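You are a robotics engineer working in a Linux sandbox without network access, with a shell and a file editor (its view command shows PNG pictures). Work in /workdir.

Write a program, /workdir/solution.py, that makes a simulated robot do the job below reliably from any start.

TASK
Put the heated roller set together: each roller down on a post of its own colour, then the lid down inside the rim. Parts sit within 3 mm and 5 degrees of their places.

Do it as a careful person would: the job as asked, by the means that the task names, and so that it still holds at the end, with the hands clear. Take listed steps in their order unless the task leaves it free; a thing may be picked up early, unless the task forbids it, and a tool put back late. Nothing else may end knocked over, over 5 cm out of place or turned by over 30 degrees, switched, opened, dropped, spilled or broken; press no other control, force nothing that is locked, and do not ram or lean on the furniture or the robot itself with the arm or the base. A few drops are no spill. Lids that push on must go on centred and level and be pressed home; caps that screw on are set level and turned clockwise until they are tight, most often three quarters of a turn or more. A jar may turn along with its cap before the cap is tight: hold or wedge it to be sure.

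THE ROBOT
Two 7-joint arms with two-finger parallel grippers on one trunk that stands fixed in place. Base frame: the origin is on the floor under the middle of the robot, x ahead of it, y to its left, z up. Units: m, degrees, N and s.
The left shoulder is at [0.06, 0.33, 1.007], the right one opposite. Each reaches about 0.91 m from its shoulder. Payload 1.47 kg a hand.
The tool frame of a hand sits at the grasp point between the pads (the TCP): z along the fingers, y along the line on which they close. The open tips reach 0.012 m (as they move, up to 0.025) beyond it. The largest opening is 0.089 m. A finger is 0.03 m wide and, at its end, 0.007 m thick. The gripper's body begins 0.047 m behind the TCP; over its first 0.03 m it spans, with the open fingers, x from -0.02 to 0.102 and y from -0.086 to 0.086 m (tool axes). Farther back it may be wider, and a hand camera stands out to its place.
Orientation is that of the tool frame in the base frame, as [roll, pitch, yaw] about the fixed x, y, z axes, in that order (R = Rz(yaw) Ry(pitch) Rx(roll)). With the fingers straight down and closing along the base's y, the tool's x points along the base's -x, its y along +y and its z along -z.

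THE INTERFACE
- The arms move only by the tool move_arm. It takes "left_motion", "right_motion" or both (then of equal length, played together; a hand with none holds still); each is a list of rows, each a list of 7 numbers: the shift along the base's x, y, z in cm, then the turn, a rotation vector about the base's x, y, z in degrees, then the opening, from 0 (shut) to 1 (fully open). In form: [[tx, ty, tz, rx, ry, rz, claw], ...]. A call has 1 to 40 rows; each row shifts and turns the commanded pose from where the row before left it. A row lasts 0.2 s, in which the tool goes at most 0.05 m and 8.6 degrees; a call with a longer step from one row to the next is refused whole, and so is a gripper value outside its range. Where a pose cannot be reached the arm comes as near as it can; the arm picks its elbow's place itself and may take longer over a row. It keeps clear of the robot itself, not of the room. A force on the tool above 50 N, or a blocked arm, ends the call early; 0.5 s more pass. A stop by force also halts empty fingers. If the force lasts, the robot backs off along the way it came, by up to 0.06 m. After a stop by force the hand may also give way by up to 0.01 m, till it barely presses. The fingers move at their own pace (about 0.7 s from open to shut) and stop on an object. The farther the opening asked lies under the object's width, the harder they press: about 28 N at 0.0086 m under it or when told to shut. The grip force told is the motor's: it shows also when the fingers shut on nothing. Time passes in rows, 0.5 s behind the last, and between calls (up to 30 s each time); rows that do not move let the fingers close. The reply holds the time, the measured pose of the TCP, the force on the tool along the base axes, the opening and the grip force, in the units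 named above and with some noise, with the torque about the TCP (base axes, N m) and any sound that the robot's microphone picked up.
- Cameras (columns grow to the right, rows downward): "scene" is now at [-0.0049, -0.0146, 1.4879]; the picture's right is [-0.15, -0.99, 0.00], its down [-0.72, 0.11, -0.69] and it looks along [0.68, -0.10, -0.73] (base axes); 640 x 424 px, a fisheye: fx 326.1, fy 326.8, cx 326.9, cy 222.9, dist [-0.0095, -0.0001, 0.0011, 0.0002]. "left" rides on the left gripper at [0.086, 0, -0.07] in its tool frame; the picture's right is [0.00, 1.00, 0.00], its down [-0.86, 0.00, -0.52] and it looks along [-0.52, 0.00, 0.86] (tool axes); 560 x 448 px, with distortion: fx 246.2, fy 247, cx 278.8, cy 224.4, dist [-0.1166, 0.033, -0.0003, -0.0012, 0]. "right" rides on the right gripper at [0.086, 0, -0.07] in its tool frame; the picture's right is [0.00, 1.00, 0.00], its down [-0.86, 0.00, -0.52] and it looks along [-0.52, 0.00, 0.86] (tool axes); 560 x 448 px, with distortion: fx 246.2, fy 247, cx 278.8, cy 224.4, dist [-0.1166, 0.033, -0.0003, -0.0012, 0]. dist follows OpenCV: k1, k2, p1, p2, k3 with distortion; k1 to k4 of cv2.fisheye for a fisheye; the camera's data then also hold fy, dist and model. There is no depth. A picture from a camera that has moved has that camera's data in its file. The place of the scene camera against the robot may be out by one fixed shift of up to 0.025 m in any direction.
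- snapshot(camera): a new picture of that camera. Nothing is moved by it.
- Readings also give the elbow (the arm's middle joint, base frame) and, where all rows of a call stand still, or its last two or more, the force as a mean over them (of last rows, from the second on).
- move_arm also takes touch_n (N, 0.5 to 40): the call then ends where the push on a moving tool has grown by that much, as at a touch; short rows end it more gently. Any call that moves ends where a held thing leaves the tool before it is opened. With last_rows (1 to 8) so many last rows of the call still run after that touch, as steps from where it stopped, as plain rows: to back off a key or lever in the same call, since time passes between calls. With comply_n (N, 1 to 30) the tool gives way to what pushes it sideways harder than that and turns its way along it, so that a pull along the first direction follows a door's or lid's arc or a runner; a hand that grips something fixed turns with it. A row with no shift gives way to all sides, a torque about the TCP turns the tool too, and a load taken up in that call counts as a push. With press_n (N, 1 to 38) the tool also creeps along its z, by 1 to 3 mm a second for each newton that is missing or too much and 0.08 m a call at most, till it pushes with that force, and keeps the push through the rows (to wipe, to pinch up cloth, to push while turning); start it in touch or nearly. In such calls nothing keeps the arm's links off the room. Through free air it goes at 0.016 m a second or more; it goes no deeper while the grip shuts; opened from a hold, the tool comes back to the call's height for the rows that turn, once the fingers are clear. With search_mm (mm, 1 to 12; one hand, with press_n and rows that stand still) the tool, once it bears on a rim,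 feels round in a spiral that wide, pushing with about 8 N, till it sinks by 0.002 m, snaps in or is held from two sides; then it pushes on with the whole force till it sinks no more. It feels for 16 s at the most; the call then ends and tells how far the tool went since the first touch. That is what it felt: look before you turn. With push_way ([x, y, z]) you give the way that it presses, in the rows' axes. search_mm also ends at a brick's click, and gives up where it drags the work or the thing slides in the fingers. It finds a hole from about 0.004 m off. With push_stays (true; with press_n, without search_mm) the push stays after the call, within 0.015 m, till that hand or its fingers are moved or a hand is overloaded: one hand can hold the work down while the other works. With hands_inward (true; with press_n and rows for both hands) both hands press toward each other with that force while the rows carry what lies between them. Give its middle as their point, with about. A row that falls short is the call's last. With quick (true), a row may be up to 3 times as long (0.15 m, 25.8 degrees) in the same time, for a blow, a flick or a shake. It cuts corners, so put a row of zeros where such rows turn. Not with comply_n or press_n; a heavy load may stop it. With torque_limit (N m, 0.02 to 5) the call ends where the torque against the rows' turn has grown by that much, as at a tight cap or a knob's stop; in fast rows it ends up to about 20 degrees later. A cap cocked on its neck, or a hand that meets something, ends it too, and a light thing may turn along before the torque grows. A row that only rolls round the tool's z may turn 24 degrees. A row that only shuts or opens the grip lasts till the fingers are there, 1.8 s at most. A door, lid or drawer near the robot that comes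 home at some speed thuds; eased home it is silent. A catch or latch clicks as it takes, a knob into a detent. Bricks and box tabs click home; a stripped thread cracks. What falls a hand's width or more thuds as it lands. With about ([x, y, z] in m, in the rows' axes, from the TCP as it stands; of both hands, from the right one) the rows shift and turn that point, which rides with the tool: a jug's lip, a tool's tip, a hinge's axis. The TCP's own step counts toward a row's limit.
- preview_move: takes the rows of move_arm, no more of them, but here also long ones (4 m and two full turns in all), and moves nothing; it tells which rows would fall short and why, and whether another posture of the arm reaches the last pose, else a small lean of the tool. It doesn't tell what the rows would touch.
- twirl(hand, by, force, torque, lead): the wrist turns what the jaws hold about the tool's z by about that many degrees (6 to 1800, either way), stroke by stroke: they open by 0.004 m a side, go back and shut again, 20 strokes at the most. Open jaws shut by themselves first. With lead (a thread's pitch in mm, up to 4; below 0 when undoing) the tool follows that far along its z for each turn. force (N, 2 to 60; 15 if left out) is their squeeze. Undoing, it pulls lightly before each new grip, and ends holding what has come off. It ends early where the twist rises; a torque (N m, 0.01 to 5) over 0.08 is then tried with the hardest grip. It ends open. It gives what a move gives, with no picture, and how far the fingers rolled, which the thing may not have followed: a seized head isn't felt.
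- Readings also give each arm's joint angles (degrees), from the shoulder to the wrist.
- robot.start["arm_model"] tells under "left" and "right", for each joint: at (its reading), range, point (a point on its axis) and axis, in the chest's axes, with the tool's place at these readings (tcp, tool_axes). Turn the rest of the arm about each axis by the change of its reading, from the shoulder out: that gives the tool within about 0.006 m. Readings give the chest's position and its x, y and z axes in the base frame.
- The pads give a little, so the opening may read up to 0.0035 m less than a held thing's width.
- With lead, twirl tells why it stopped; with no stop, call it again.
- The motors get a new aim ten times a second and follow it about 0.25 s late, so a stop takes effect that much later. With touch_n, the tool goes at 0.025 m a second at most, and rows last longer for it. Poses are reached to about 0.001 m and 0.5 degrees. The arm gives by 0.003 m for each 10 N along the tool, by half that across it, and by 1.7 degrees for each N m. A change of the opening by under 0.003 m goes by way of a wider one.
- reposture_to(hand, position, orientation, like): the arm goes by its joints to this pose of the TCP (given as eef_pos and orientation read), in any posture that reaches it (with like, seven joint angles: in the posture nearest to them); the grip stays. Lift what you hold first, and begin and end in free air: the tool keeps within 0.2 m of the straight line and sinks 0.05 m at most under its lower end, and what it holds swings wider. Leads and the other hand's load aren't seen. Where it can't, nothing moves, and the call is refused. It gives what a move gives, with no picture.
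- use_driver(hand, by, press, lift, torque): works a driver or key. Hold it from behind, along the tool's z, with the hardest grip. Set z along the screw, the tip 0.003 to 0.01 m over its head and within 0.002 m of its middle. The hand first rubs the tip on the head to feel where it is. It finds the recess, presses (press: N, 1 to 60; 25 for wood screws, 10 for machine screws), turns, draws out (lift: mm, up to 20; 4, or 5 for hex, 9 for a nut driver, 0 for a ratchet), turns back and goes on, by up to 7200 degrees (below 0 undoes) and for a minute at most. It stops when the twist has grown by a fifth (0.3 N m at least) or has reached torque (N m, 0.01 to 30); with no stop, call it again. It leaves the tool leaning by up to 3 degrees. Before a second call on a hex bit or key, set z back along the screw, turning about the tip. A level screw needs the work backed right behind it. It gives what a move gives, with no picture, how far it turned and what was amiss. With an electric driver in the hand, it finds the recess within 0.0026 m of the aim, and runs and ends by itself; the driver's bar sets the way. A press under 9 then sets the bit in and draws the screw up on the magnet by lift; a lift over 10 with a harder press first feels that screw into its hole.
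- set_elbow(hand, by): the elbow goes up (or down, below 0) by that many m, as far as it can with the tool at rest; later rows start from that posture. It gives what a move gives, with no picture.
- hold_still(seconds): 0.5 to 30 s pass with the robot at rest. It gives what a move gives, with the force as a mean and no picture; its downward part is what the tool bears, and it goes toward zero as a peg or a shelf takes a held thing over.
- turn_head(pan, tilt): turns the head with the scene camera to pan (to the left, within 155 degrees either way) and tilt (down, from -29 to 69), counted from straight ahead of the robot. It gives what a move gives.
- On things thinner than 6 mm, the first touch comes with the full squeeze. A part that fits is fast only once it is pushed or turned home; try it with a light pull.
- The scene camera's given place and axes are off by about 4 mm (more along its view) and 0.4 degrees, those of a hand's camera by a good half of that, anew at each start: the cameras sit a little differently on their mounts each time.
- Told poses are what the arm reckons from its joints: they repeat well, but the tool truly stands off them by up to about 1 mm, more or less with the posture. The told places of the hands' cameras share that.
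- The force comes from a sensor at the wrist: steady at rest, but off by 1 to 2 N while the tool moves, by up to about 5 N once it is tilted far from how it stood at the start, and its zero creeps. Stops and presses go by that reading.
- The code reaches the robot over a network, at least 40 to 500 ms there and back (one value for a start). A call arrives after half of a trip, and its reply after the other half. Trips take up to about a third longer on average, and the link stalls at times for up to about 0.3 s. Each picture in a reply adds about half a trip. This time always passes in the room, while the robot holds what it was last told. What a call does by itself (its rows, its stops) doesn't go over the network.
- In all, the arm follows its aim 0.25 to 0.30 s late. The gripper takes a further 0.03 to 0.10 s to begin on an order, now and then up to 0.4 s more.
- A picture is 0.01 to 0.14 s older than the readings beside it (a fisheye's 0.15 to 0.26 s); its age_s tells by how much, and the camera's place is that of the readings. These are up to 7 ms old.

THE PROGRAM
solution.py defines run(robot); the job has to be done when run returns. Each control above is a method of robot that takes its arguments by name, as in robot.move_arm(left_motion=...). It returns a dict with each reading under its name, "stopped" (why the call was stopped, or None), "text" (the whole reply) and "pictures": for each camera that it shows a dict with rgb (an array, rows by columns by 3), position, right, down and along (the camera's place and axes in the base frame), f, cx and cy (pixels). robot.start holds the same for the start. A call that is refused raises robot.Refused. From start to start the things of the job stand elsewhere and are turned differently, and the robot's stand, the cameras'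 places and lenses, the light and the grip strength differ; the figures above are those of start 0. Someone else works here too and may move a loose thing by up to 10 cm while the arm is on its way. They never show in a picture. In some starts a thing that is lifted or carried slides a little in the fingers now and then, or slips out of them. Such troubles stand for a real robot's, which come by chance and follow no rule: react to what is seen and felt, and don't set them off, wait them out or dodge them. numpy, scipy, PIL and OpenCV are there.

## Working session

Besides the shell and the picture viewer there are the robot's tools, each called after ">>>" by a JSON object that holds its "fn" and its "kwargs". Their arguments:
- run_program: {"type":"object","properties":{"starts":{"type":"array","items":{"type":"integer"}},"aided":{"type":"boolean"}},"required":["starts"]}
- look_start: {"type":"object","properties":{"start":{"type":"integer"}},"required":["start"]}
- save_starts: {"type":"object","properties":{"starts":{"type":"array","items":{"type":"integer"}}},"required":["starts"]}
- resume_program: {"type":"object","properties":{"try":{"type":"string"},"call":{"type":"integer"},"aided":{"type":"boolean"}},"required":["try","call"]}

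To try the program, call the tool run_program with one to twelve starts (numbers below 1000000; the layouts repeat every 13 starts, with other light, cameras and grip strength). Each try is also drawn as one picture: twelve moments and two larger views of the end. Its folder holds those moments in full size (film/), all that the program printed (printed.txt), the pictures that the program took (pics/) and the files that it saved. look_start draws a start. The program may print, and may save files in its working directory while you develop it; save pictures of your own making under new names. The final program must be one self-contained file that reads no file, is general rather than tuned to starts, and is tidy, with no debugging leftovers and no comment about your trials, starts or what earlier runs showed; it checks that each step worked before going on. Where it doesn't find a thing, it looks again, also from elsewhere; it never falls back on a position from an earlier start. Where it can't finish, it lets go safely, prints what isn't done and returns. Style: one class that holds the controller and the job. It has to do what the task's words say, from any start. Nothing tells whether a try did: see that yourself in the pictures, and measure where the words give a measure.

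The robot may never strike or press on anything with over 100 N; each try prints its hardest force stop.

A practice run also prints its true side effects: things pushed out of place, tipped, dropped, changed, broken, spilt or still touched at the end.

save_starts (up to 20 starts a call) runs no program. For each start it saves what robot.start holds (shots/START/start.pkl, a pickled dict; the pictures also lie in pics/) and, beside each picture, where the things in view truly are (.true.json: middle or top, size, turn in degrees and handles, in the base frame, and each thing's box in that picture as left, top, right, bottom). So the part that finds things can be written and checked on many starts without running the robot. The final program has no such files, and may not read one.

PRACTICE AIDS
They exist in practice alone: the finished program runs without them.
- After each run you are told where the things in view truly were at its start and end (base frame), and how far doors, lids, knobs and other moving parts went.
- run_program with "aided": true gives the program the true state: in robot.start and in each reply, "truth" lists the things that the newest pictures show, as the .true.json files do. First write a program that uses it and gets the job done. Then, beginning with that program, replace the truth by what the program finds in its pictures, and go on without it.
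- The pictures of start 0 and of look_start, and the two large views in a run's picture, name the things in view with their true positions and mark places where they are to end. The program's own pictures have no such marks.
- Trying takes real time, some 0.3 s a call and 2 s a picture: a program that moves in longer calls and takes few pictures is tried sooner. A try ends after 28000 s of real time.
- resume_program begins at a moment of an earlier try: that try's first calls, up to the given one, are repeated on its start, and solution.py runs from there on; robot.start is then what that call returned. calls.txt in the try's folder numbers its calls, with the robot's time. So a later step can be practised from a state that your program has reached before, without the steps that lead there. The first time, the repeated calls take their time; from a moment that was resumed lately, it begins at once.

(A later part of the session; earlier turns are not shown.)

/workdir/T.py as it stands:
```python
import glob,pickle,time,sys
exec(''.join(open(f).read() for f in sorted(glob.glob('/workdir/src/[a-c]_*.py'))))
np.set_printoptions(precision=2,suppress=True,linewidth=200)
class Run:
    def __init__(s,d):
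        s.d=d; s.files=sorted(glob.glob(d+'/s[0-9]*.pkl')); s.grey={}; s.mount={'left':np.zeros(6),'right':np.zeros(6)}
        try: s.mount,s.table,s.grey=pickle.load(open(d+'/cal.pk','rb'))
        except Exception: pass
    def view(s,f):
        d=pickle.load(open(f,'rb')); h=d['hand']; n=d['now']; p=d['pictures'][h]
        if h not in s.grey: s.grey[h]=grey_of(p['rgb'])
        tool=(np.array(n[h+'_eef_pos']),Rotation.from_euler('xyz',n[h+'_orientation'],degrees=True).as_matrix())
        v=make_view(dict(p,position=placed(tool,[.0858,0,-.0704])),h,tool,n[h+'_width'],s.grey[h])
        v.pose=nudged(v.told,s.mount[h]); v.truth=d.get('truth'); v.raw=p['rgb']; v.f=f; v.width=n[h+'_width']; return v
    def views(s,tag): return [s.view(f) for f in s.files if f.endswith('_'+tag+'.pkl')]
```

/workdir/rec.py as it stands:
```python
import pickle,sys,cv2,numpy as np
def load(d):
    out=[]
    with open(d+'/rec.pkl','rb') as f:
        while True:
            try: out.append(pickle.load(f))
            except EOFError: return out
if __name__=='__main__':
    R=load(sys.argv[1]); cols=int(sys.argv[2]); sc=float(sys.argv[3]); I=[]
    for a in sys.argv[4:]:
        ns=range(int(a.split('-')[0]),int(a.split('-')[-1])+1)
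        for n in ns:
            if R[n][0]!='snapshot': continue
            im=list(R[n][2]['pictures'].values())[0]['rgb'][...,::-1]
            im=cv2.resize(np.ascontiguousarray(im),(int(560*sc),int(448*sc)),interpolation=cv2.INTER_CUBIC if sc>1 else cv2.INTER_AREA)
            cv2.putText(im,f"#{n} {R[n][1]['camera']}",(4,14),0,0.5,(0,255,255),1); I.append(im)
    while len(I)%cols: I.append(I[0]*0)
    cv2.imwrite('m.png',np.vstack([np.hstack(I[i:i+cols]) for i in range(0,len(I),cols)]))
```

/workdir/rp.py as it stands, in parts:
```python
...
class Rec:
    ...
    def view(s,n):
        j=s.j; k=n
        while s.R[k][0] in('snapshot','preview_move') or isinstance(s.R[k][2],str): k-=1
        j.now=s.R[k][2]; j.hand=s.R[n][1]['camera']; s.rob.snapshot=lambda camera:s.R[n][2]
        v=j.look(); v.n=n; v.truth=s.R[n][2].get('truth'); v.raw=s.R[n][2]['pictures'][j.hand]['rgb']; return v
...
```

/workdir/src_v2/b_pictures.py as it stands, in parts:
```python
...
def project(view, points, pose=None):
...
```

>>> {"fn": "run_program", "kwargs": {"starts": [32,33,34,35,36,37,38,39,40,41,42,43]}}

```text
start 32: the program ran to its end; ended at 717 s after 350 calls; force stops 0; side effects: none; picture: runs/016_start32/film.png
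truly, at the start (base frame, m): roller heater middle [0.69, -0.189, 0.785], turned -14.0 degrees; large roller middle [0.765, -0.035, 0.771], turned 83.0 degrees; large roller middle [0.624, 0.042, 0.771], turned 144.0 degrees; medium roller middle [0.696, -0.037, 0.771], turned -62.0 degrees; medium roller middle [0.538, 0.052, 0.771], turned 127.0 degrees; medium roller middle [0.728, 0.155, 0.771], turned 17.0 degrees; medium roller middle [0.785, 0.03, 0.771], turned 83.0 degrees; small roller middle [0.517, 0.212, 0.771], turned 129.0 degrees; small roller middle [0.545, 0.136, 0.771], turned 115.0 degrees; heater lid middle [0.676, -0.468, 0.789], turned -72.0 degrees
truly, at the end (base frame, m): roller heater middle [0.69, -0.189, 0.785], turned -14.0 degrees; large roller middle [0.617, -0.139, 0.813], turned 121.0 degrees; large roller middle [0.603, -0.193, 0.813], turned 119.0 degrees; medium roller middle [0.658, -0.207, 0.813], turned -70.0 degrees; medium roller middle [0.726, -0.166, 0.813], turned 105.0 degrees; medium roller middle [0.671, -0.152, 0.813], turned 17.0 degrees; medium roller middle [0.712, -0.22, 0.813], turned -171.0 degrees; small roller middle [0.78, -0.179, 0.813], turned -53.0 degrees; small roller middle [0.766, -0.234, 0.813], turned 78.0 degrees; heater lid middle [0.691, -0.186, 0.831], turned -14.0 degrees
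Looking again, because the medium roller slipped out of the fingers
Looking again, because the small roller slipped out of the fingers
Looking again, because the lid slipped out of the fingers
The set is put together.

start 33: the program ran to its end; ended at 297 s after 160 calls; force stops 0; side effects: none; picture: runs/016_start33/film.png
truly, at the start (base frame, m): roller heater middle [0.728, -0.312, 0.785], turned 1.0 degrees; large roller middle [0.534, -0.243, 0.771], turned 29.0 degrees; large roller middle [0.661, -0.054, 0.771], turned -132.0 degrees; medium roller middle [0.741, -0.13, 0.771], turned 21.0 degrees; medium roller middle [0.532, 0.004, 0.771], turned -152.0 degrees; medium roller middle [0.64, 0.013, 0.771], turned -77.0 degrees; medium roller middle [0.566, -0.135, 0.771], turned -114.0 degrees; small roller middle [0.728, -0.192, 0.771], turned 88.0 degrees; small roller middle [0.704, 0.114, 0.771], turned -66.0 degrees; heater lid middle [0.701, -0.547, 0.789], turned 156.0 degrees
truly, at the end (base frame, m): roller heater middle [0.728, -0.312, 0.785], turned 1.0 degrees; large roller middle [0.645, -0.339, 0.813], turned 21.0 degrees; large roller middle [0.644, -0.284, 0.813], turned -125.0 degrees; medium roller middle [0.7, -0.282, 0.813], turned -17.0 degrees; medium roller middle [0.756, -0.281, 0.813], turned 170.0 degrees; medium roller middle [0.757, -0.337, 0.813], turned -107.0 degrees; medium roller middle [0.7, -0.338, 0.813], turned -136.0 degrees; small roller middle [0.811, -0.279, 0.813], turned 125.0 degrees; heater lid middle [0.728, -0.31, 0.831], turned -179.0 degrees
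The set is put together.

start 34: the program ran to its end; ended at 329 s after 161 calls; force stops 0; side effects: none; picture: runs/016_start34/film.png
truly, at the start (base frame, m): roller heater middle [0.619, -0.067, 0.785], turned 7.0 degrees; large roller middle [0.751, 0.16, 0.771], turned 140.0 degrees; large roller middle [0.735, 0.316, 0.771], turned -63.0 degrees; medium roller middle [0.617, 0.203, 0.771], turned 166.0 degrees; medium roller middle [0.603, -0.215, 0.771], turned -176.0 degrees; medium roller middle [0.832, -0.005, 0.771], turned -121.0 degrees; medium roller middle [0.62, 0.127, 0.771], turned -170.0 degrees; small roller middle [0.542, 0.255, 0.771], turned 30.0 degrees; small roller middle [0.851, -0.137, 0.771], turned 9.0 degrees; heater lid middle [0.708, -0.393, 0.789], turned -66.0 degrees
truly, at the end (base frame, m): roller heater middle [0.619, -0.067, 0.785], turned 7.0 degrees; large roller middle [0.54, -0.102, 0.813], turned 125.0 degrees; large roller middle [0.533, -0.047, 0.813], turned -138.0 degrees; medium roller middle [0.595, -0.096, 0.813], turned 159.0 degrees; medium roller middle [0.644, -0.033, 0.813], turned -161.0 degrees; medium roller middle [0.651, -0.088, 0.813], turned -135.0 degrees; medium roller middle [0.588, -0.04, 0.813], turned -148.0 degrees; small roller middle [0.706, -0.081, 0.813], turned 1.0 degrees; small roller middle [0.699, -0.025, 0.813], turned 16.0 degrees; heater lid middle [0.62, -0.064, 0.831], turned 7.0 degrees
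The set is put together.

start 35: the program ran to its end; ended at 332 s after 166 calls; force stops 0; side effects: none; picture: runs/016_start35/film.png
truly, at the start (base frame, m): roller heater middle [0.67, -0.192, 0.785], turned 177.0 degrees; large roller middle [0.668, -0.048, 0.771], turned 104.0 degrees; large roller middle [0.652, 0.043, 0.771], turned -114.0 degrees; medium roller middle [0.688, 0.229, 0.771], turned 48.0 degrees; medium roller middle [0.74, 0.151, 0.771], turned 164.0 degrees; medium roller middle [0.752, 0.079, 0.771], turned -7.0 degrees; medium roller middle [0.594, 0.147, 0.771], turned 160.0 degrees; small roller middle [0.565, -0.019, 0.771], turned -51.0 degrees; small roller middle [0.807, -0.058, 0.771], turned 169.0 degrees; heater lid middle [0.64, -0.392, 0.789], turned -157.0 degrees
truly, at the end (base frame, m): roller heater middle [0.67, -0.192, 0.785], turned 177.0 degrees; large roller middle [0.755, -0.172, 0.813], turned 149.0 degrees; large roller middle [0.752, -0.228, 0.813], turned -136.0 degrees; medium roller middle [0.7, -0.168, 0.813], turned 41.0 degrees; medium roller middle [0.64, -0.221, 0.813], turned 127.0 degrees; medium roller middle [0.696, -0.224, 0.813], turned -30.0 degrees; medium roller middle [0.644, -0.165, 0.813], turned 130.0 degrees; small roller middle [0.584, -0.218, 0.813], turned -59.0 degrees; small roller middle [0.588, -0.162, 0.813], turned 161.0 degrees; heater lid middle [0.67, -0.194, 0.831], turned 176.0 degrees
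The set is put together.

start 36: the program ran to its end; ended at 409 s after 204 calls; force stops 0; side effects: none; picture: runs/016_start36/film.png
truly, at the start (base frame, m): roller heater middle [0.712, -0.32, 0.785], turned 176.0 degrees; large roller middle [0.714, 0.082, 0.771], turned -164.0 degrees; large roller middle [0.619, -0.129, 0.771], turned -70.0 degrees; medium roller middle [0.826, -0.11, 0.771], turned 81.0 degrees; medium roller middle [0.723, -0.084, 0.771], turned -40.0 degrees; medium roller middle [0.543, -0.099, 0.771], turned -85.0 degrees; medium roller middle [0.897, 0.124, 0.771], turned 27.0 degrees; small roller middle [0.62, -0.024, 0.771], turned 146.0 degrees; small roller middle [0.533, 0.045, 0.771], turned -86.0 degrees; heater lid middle [0.636, -0.58, 0.789], turned 105.0 degrees
truly, at the end (base frame, m): roller heater middle [0.712, -0.32, 0.785], turned 176.0 degrees; large roller middle [0.795, -0.356, 0.813], turned 166.0 degrees; large roller middle [0.798, -0.3, 0.813], turned -32.0 degrees; medium roller middle [0.742, -0.297, 0.813], turned 59.0 degrees; medium roller middle [0.683, -0.349, 0.813], turned -63.0 degrees; medium roller middle [0.739, -0.352, 0.813], turned -107.0 degrees; medium roller middle [0.687, -0.293, 0.813], turned -9.0 degrees; small roller middle [0.631, -0.288, 0.813], turned 124.0 degrees; small roller middle [0.627, -0.345, 0.813], turned -123.0 degrees; heater lid middle [0.712, -0.322, 0.831], turned 176.0 degrees
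Looking again, because the lid is not where it was
The set is put together.

start 37: the program ran to its end; ended at 471 s after 220 calls; force stops 0; side effects: none; picture: runs/016_start37/film.png
truly, at the start (base frame, m): roller heater middle [0.732, -0.15, 0.785], turned -90.0 degrees; large roller middle [0.696, 0.077, 0.771], turned -178.0 degrees; large roller middle [0.694, 0.015, 0.771], turned -34.0 degrees; medium roller middle [0.886, -0.086, 0.771], turned -152.0 degrees; medium roller middle [0.624, -0.109, 0.771], turned 32.0 degrees; medium roller middle [0.837, 0.026, 0.771], turned -72.0 degrees; medium roller middle [0.634, 0.105, 0.771], turned 30.0 degrees; small roller middle [0.605, 0.019, 0.771], turned 148.0 degrees; small roller middle [0.599, -0.191, 0.771], turned -82.0 degrees; heater lid middle [0.706, -0.435, 0.789], turned -101.0 degrees
truly, at the end (base frame, m): roller heater middle [0.732, -0.15, 0.785], turned -90.0 degrees; large roller middle [0.763, -0.066, 0.813], turned 57.0 degrees; large roller middle [0.706, -0.066, 0.813], turned -82.0 degrees; medium roller middle [0.763, -0.122, 0.813], turned -175.0 degrees; medium roller middle [0.707, -0.178, 0.813], turned 31.0 degrees; medium roller middle [0.707, -0.122, 0.813], turned -109.0 degrees; medium roller middle [0.763, -0.178, 0.813], turned -1.0 degrees; small roller middle [0.708, -0.234, 0.813], turned 125.0 degrees; small roller middle [0.764, -0.234, 0.813], turned -90.0 degrees; heater lid middle [0.735, -0.149, 0.831], turned -90.0 degrees
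Looking again, because the large roller slipped out of the fingers
The set is put together.

start 38: the program ran to its end; ended at 530 s after 222 calls; force stops 0; side effects: none; picture: runs/016_start38/film.png
truly, at the start (base frame, m): roller heater middle [0.735, -0.143, 0.785], turned 91.0 degrees; large roller middle [0.863, -0.035, 0.771], turned 87.0 degrees; large roller middle [0.715, 0.063, 0.771], turned -155.0 degrees; medium roller middle [0.849, 0.158, 0.771], turned -44.0 degrees; medium roller middle [0.615, -0.161, 0.771], turned -172.0 degrees; medium roller middle [0.658, 0.014, 0.771], turned -87.0 degrees; medium roller middle [0.573, 0.134, 0.771], turned 160.0 degrees; small roller middle [0.761, 0.24, 0.771], turned -51.0 degrees; small roller middle [0.616, 0.073, 0.771], turned -12.0 degrees; heater lid middle [0.693, -0.426, 0.789], turned -110.0 degrees
truly, at the end (base frame, m): roller heater middle [0.735, -0.143, 0.785], turned 91.0 degrees; large roller middle [0.705, -0.227, 0.813], turned 37.0 degrees; large roller middle [0.762, -0.226, 0.813], turned -178.0 degrees; medium roller middle [0.761, -0.17, 0.813], turned -91.0 degrees; medium roller middle [0.76, -0.114, 0.813], turned -171.0 degrees; medium roller middle [0.705, -0.171, 0.813], turned -103.0 degrees; medium roller middle [0.705, -0.115, 0.813], turned 130.0 degrees; small roller middle [0.704, -0.06, 0.813], turned -75.0 degrees; small roller middle [0.76, -0.058, 0.813], turned -34.0 degrees; heater lid middle [0.733, -0.142, 0.831], turned -89.0 degrees
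Looking again, because the fingers met something on their way down
The set is put together.

start 39: the program ran to its end; ended at 338 s after 179 calls; force stops 0; side effects: none; picture: runs/016_start39/film.png
truly, at the start (base frame, m): roller heater middle [0.715, -0.224, 0.785], turned -78.0 degrees; large roller middle [0.729, -0.021, 0.771], turned -5.0 degrees; large roller middle [0.737, 0.184, 0.771], turned -75.0 degrees; medium roller middle [0.536, 0.121, 0.771], turned 137.0 degrees; medium roller middle [0.559, -0.066, 0.771], turned 157.0 degrees; medium roller middle [0.655, 0.168, 0.771], turned 79.0 degrees; medium roller middle [0.61, 0.037, 0.771], turned 63.0 degrees; small roller middle [0.885, 0.068, 0.771], turned -153.0 degrees; small roller middle [0.615, -0.411, 0.771], turned -160.0 degrees; heater lid middle [0.674, -0.545, 0.789], turned 21.0 degrees
truly, at the end (base frame, m): roller heater middle [0.715, -0.224, 0.785], turned -78.0 degrees; large roller middle [0.727, -0.135, 0.813], turned -12.0 degrees; large roller middle [0.673, -0.146, 0.813], turned -60.0 degrees; medium roller middle [0.75, -0.244, 0.813], turned 100.0 degrees; medium roller middle [0.695, -0.257, 0.813], turned 135.0 degrees; medium roller middle [0.684, -0.201, 0.813], turned -11.0 degrees; medium roller middle [0.739, -0.189, 0.813], turned 48.0 degrees; small roller middle [0.762, -0.3, 0.813], turned 165.0 degrees; small roller middle [0.707, -0.311, 0.813], turned -152.0 degrees; heater lid middle [0.717, -0.224, 0.831], turned -78.0 degrees
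The set is put together.

start 40: the program ran to its end; ended at 368 s after 160 calls; force stops 0; side effects: none; picture: runs/016_start40/film.png
truly, at the start (base frame, m): roller heater middle [0.706, -0.196, 0.785], turned -83.0 degrees; large roller middle [0.645, 0.059, 0.771], turned -129.0 degrees; large roller middle [0.566, -0.124, 0.771], turned -90.0 degrees; medium roller middle [0.547, 0.006, 0.771], turned -1.0 degrees; medium roller middle [0.771, 0.073, 0.771], turned -15.0 degrees; medium roller middle [0.643, -0.007, 0.771], turned 143.0 degrees; medium roller middle [0.62, 0.141, 0.771], turned -53.0 degrees; small roller middle [0.525, 0.083, 0.771], turned -151.0 degrees; small roller middle [0.538, -0.321, 0.771], turned -95.0 degrees; heater lid middle [0.652, -0.488, 0.789], turned 171.0 degrees
truly, at the end (base frame, m): roller heater middle [0.706, -0.196, 0.785], turned -83.0 degrees; large roller middle [0.727, -0.109, 0.813], turned -167.0 degrees; large roller middle [0.671, -0.115, 0.813], turned -90.0 degrees; medium roller middle [0.734, -0.165, 0.813], turned -31.0 degrees; medium roller middle [0.678, -0.171, 0.813], turned -52.0 degrees; medium roller middle [0.74, -0.22, 0.813], turned 119.0 degrees; medium roller middle [0.685, -0.227, 0.813], turned -83.0 degrees; small roller middle [0.691, -0.283, 0.813], turned 172.0 degrees; small roller middle [0.747, -0.275, 0.813], turned -87.0 degrees; heater lid middle [0.709, -0.196, 0.831], turned -83.0 degrees
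The set is put together.

start 41: the program ran to its end; ended at 396 s after 186 calls; force stops 0; side effects: none; picture: runs/016_start41/film.png
truly, at the start (base frame, m): roller heater middle [0.654, -0.25, 0.785], turned 70.0 degrees; large roller middle [0.819, -0.103, 0.771], turned -93.0 degrees; large roller middle [0.738, 0.216, 0.771], turned 33.0 degrees; medium roller middle [0.7, -0.01, 0.771], turned -75.0 degrees; medium roller middle [0.636, -0.052, 0.771], turned 137.0 degrees; medium roller middle [0.675, 0.205, 0.771], turned -91.0 degrees; medium roller middle [0.722, 0.053, 0.771], turned 27.0 degrees; small roller middle [0.839, -0.189, 0.771], turned -143.0 degrees; small roller middle [0.736, 0.119, 0.771], turned -18.0 degrees; heater lid middle [0.732, -0.551, 0.789], turned 11.0 degrees
truly, at the end (base frame, m): roller heater middle [0.654, -0.25, 0.785], turned 70.0 degrees; large roller middle [0.65, -0.337, 0.813], turned -123.0 degrees; large roller middle [0.597, -0.318, 0.813], turned -23.0 degrees; medium roller middle [0.616, -0.265, 0.813], turned -60.0 degrees; medium roller middle [0.635, -0.213, 0.813], turned 122.0 degrees; medium roller middle [0.669, -0.285, 0.813], turned -144.0 degrees; medium roller middle [0.688, -0.232, 0.813], turned 3.0 degrees; small roller middle [0.706, -0.179, 0.813], turned -163.0 degrees; small roller middle [0.654, -0.16, 0.813], turned -41.0 degrees; heater lid middle [0.652, -0.248, 0.831], turned 70.0 degrees
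The set is put together.

start 42: the program ran to its end; ended at 365 s after 193 calls; force stops 0; side effects: none; picture: runs/016_start42/film.png
truly, at the start (base frame, m): roller heater middle [0.715, -0.361, 0.785], turned 163.0 degrees; large roller middle [0.563, 0.072, 0.771], turned 155.0 degrees; large roller middle [0.791, -0.042, 0.771], turned 74.0 degrees; medium roller middle [0.527, -0.309, 0.771], turned 150.0 degrees; medium roller middle [0.675, -0.213, 0.771], turned 10.0 degrees; medium roller middle [0.635, -0.02, 0.771], turned -3.0 degrees; medium roller middle [0.538, -0.073, 0.771], turned 175.0 degrees; small roller middle [0.675, 0.068, 0.771], turned 90.0 degrees; small roller middle [0.558, -0.178, 0.771], turned -101.0 degrees; heater lid middle [0.663, -0.628, 0.789], turned 41.0 degrees
truly, at the end (base frame, m): roller heater middle [0.715, -0.361, 0.785], turned 163.0 degrees; large roller middle [0.786, -0.415, 0.813], turned 110.0 degrees; large roller middle [0.803, -0.362, 0.813], turned 103.0 degrees; medium roller middle [0.733, -0.399, 0.813], turned 135.0 degrees; medium roller middle [0.68, -0.382, 0.813], turned -4.0 degrees; medium roller middle [0.696, -0.329, 0.813], turned -34.0 degrees; medium roller middle [0.75, -0.345, 0.813], turned 145.0 degrees; small roller middle [0.626, -0.365, 0.813], turned 60.0 degrees; small roller middle [0.643, -0.312, 0.813], turned -116.0 degrees; heater lid middle [0.715, -0.363, 0.831], turned -17.0 degrees
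Looking again, because the lid slipped out of the fingers
The set is put together.

start 43: the program ran to its end; ended at 357 s after 162 calls; force stops 0; side effects: none; picture: runs/016_start43/film.png
truly, at the start (base frame, m): roller heater middle [0.682, -0.2, 0.785], turned -90.0 degrees; large roller middle [0.553, -0.3, 0.771], turned -43.0 degrees; large roller middle [0.7, 0.148, 0.771], turned 138.0 degrees; medium roller middle [0.632, 0.105, 0.771], turned 114.0 degrees; medium roller middle [0.573, -0.115, 0.771], turned 100.0 degrees; medium roller middle [0.818, -0.037, 0.771], turned -32.0 degrees; medium roller middle [0.692, 0.013, 0.771], turned -42.0 degrees; small roller middle [0.816, -0.115, 0.771], turned -137.0 degrees; small roller middle [0.578, 0.032, 0.771], turned -29.0 degrees; heater lid middle [0.614, -0.484, 0.789], turned 84.0 degrees
truly, at the end (base frame, m): roller heater middle [0.682, -0.2, 0.785], turned -90.0 degrees; large roller middle [0.657, -0.116, 0.813], turned -21.0 degrees; large roller middle [0.714, -0.116, 0.813], turned 115.0 degrees; medium roller middle [0.714, -0.228, 0.813], turned 83.0 degrees; medium roller middle [0.657, -0.172, 0.813], turned 148.0 degrees; medium roller middle [0.713, -0.173, 0.813], turned -47.0 degrees; medium roller middle [0.657, -0.228, 0.813], turned -64.0 degrees; small roller middle [0.713, -0.284, 0.813], turned -159.0 degrees; small roller middle [0.657, -0.284, 0.813], turned -59.0 degrees; heater lid middle [0.685, -0.2, 0.831], turned -90.0 degrees
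The set is put together.
```

```bash
cd /workdir && L=$(grep -n "RAISED.*met some" runs/016_start38/log.txt | head -1 | cut -d: -f1); sed -n "$((L-7)),$((L))p" runs/016_start38/log.txt | sed 's/  */ /g; s/J=\[[^]]*\]//' | cut -c1-240; grep -A9 "take_stock" runs/016_start38/log.txt | grep "large" | sed 's/  */ /g' | cut -c1-80; python t17.py runs/016_* | sed 's/  */ /g'; N=$(grep "snap" runs/016_start33/log.txt | tail -7 | head -2 | awk '{print substr($1,2)}' | tr '\n' ' '); M=$(grep "snap" runs/016_start33/log.txt | tail -1 | awk '{print substr($1,2)}'); python rec.py runs/016_start33 3 0.8 $N $M
```

```text
 medium [0.8493 0.1574 0.7405] ax[0. 0. 1.] yaw0.0
 #20 preview 'every row is in reach'
plan [1.4s] large [ 0.8631 -0.0354 0.7405] ax[0. 0. 1.] yaw0.0 right cost=11.6 grasp=[ 0.8461 -0.0377 0.7809] [ 7.5 35. -0. ] open=0.062 post=1 place=[ 0.6893 -0.2228 0.823 ] [-15. 35. -0.]
 #21 t=56.7 move_arm right rows=7 -> [ 0.8469 -0.0382 0.882 ] [ 7.5 35.2 0.3] w=0.0619 F=[-0.3, 0.4, -0.3]  
 #22 snap 9 right
 #23 t=62.6 move_arm right rows=21 touch -> [ 0.8461 -0.0368 0.7931] [ 7.3 34.5 -0.2] w=0.0619 F=[-0.2, 0.7, 0.0]  stopped in row 21 (right hand): the force on the tool changed by as much as was asked; the commanded pose now lies on the row
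feel [0.0s] short=12.2mm
pick RAISED RuntimeError('the fingers met something on their way down')
 large [0.7153 0.0621 0.7405] ax[0. 0. 1.] yaw0.0
 large [ 0.8631 -0.0354 0.7405] ax[0. 0. 1.] yaw0.0
 large [0.7149 0.062 0.7405] ax[0. 0. 1.] yaw0.0
 large [0.8752 0.0538 0.7405] ax[0. 0. 1.] yaw0.0
016_start32 medium deliver from [0.759 0.01 0.912] at [0.76 0.01 0.913] row None/3 -> [0.072 0.019] lies z=0.755
016_start32 small deliver from [ 0.737 -0.085 0.913] at [ 0.737 -0.086 0.912] row None/3 -> [-0.036 0.132] lies z=0.751
016_start32 lid deliver from [ 0.688 -0.239 0.965] at [ 0.688 -0.239 0.966] row None/3 -> ?
016_start37 large deliver from [0.716 0.046 0.91 ] at [0.716 0.046 0.91 ] row None/3 -> [-0.028 0.09 ] lies z=0.756
016_start42 lid deliver from [ 0.662 -0.629 0.964] at [ 0.662 -0.628 0.964] row None/3 -> ?
```

View /workdir/m.png

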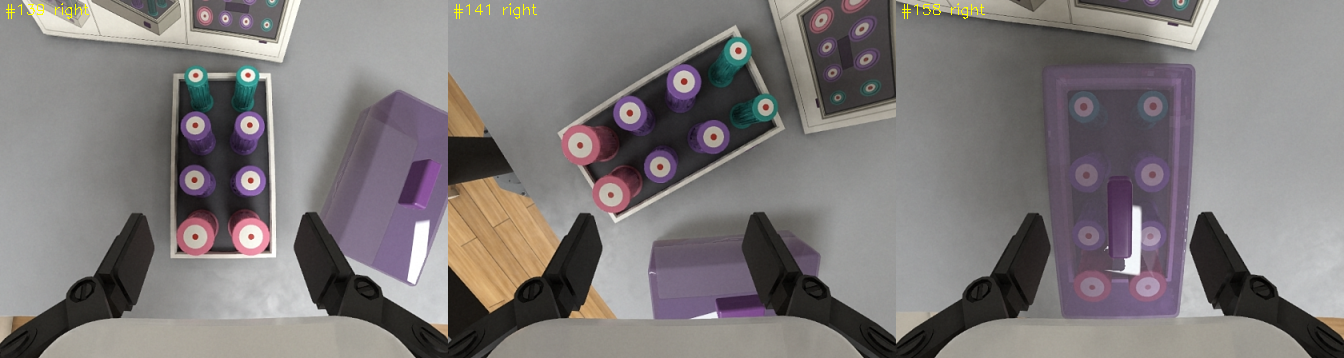

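```bash
cd /workdir && cat > t19.py <<'E'
from rp import *
tiles=[]
for d in ('013_start3','013_start5','013_start8'):
    r=Rec('runs/'+d); L=r.L; i=max(k for k,l in enumerate(L) if l.startswith('DROP'))
    n=[int(m.group(1)) for m in (re.match(r'\s+#(\d+) snap',l) for l in L[i:]) if m][:8]
    V=[r.view(k) for k in n]
    T=[t for v in V for t in (v.truth if isinstance(v.truth,list) else sum(v.truth.values(),[])) if 'lid' in t['name']][0]
    print(d,n,T)
    pickle.dump((V,r.j.heater,r.j.table,T),open(f'flip_{d}.pkl','wb'))
    c=np.array(T['centre'])
    V.sort(key=lambda v:np.linalg.norm(project(v,c)-[280,170]))
    for v in V[:3]:
        p=np.clip(project(v,c),[160,130],[400,300]); tiles.append(cv2.getRectSubPix(v.raw,(320,260),tuple(map(float,p))))
cv2.imwrite('m.png',np.vstack([np.hstack(tiles[i:i+3]) for i in (0,3,6)])[...,::-1])
E
python t19.py
```

```text
013_start3 [156, 158, 160, 162, 165, 167, 169, 171] {'name': 'heater lid', 'centre': [0.759, -0.63, 0.788], 'size': [0.23, 0.118, 0.098], 'yaw': 9.0, 'tilt': 154, 'foot_top_z': [0.718, 0.858]}
013_start5 [225, 227, 229, 231, 234, 236, 238, 240] {'name': 'heater lid', 'centre': [0.701, -0.48, 0.788], 'size': [0.23, 0.118, 0.098], 'yaw': 163.0, 'tilt': 154, 'foot_top_z': [0.718, 0.858]}
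013_start8 [342, 344, 346, 348, 351, 353, 355, 357] {'name': 'heater lid', 'centre': [0.648, -0.314, 0.788], 'size': [0.23, 0.118, 0.098], 'yaw': 8.0, 'tilt': 154, 'foot_top_z': [0.718, 0.858]}
```

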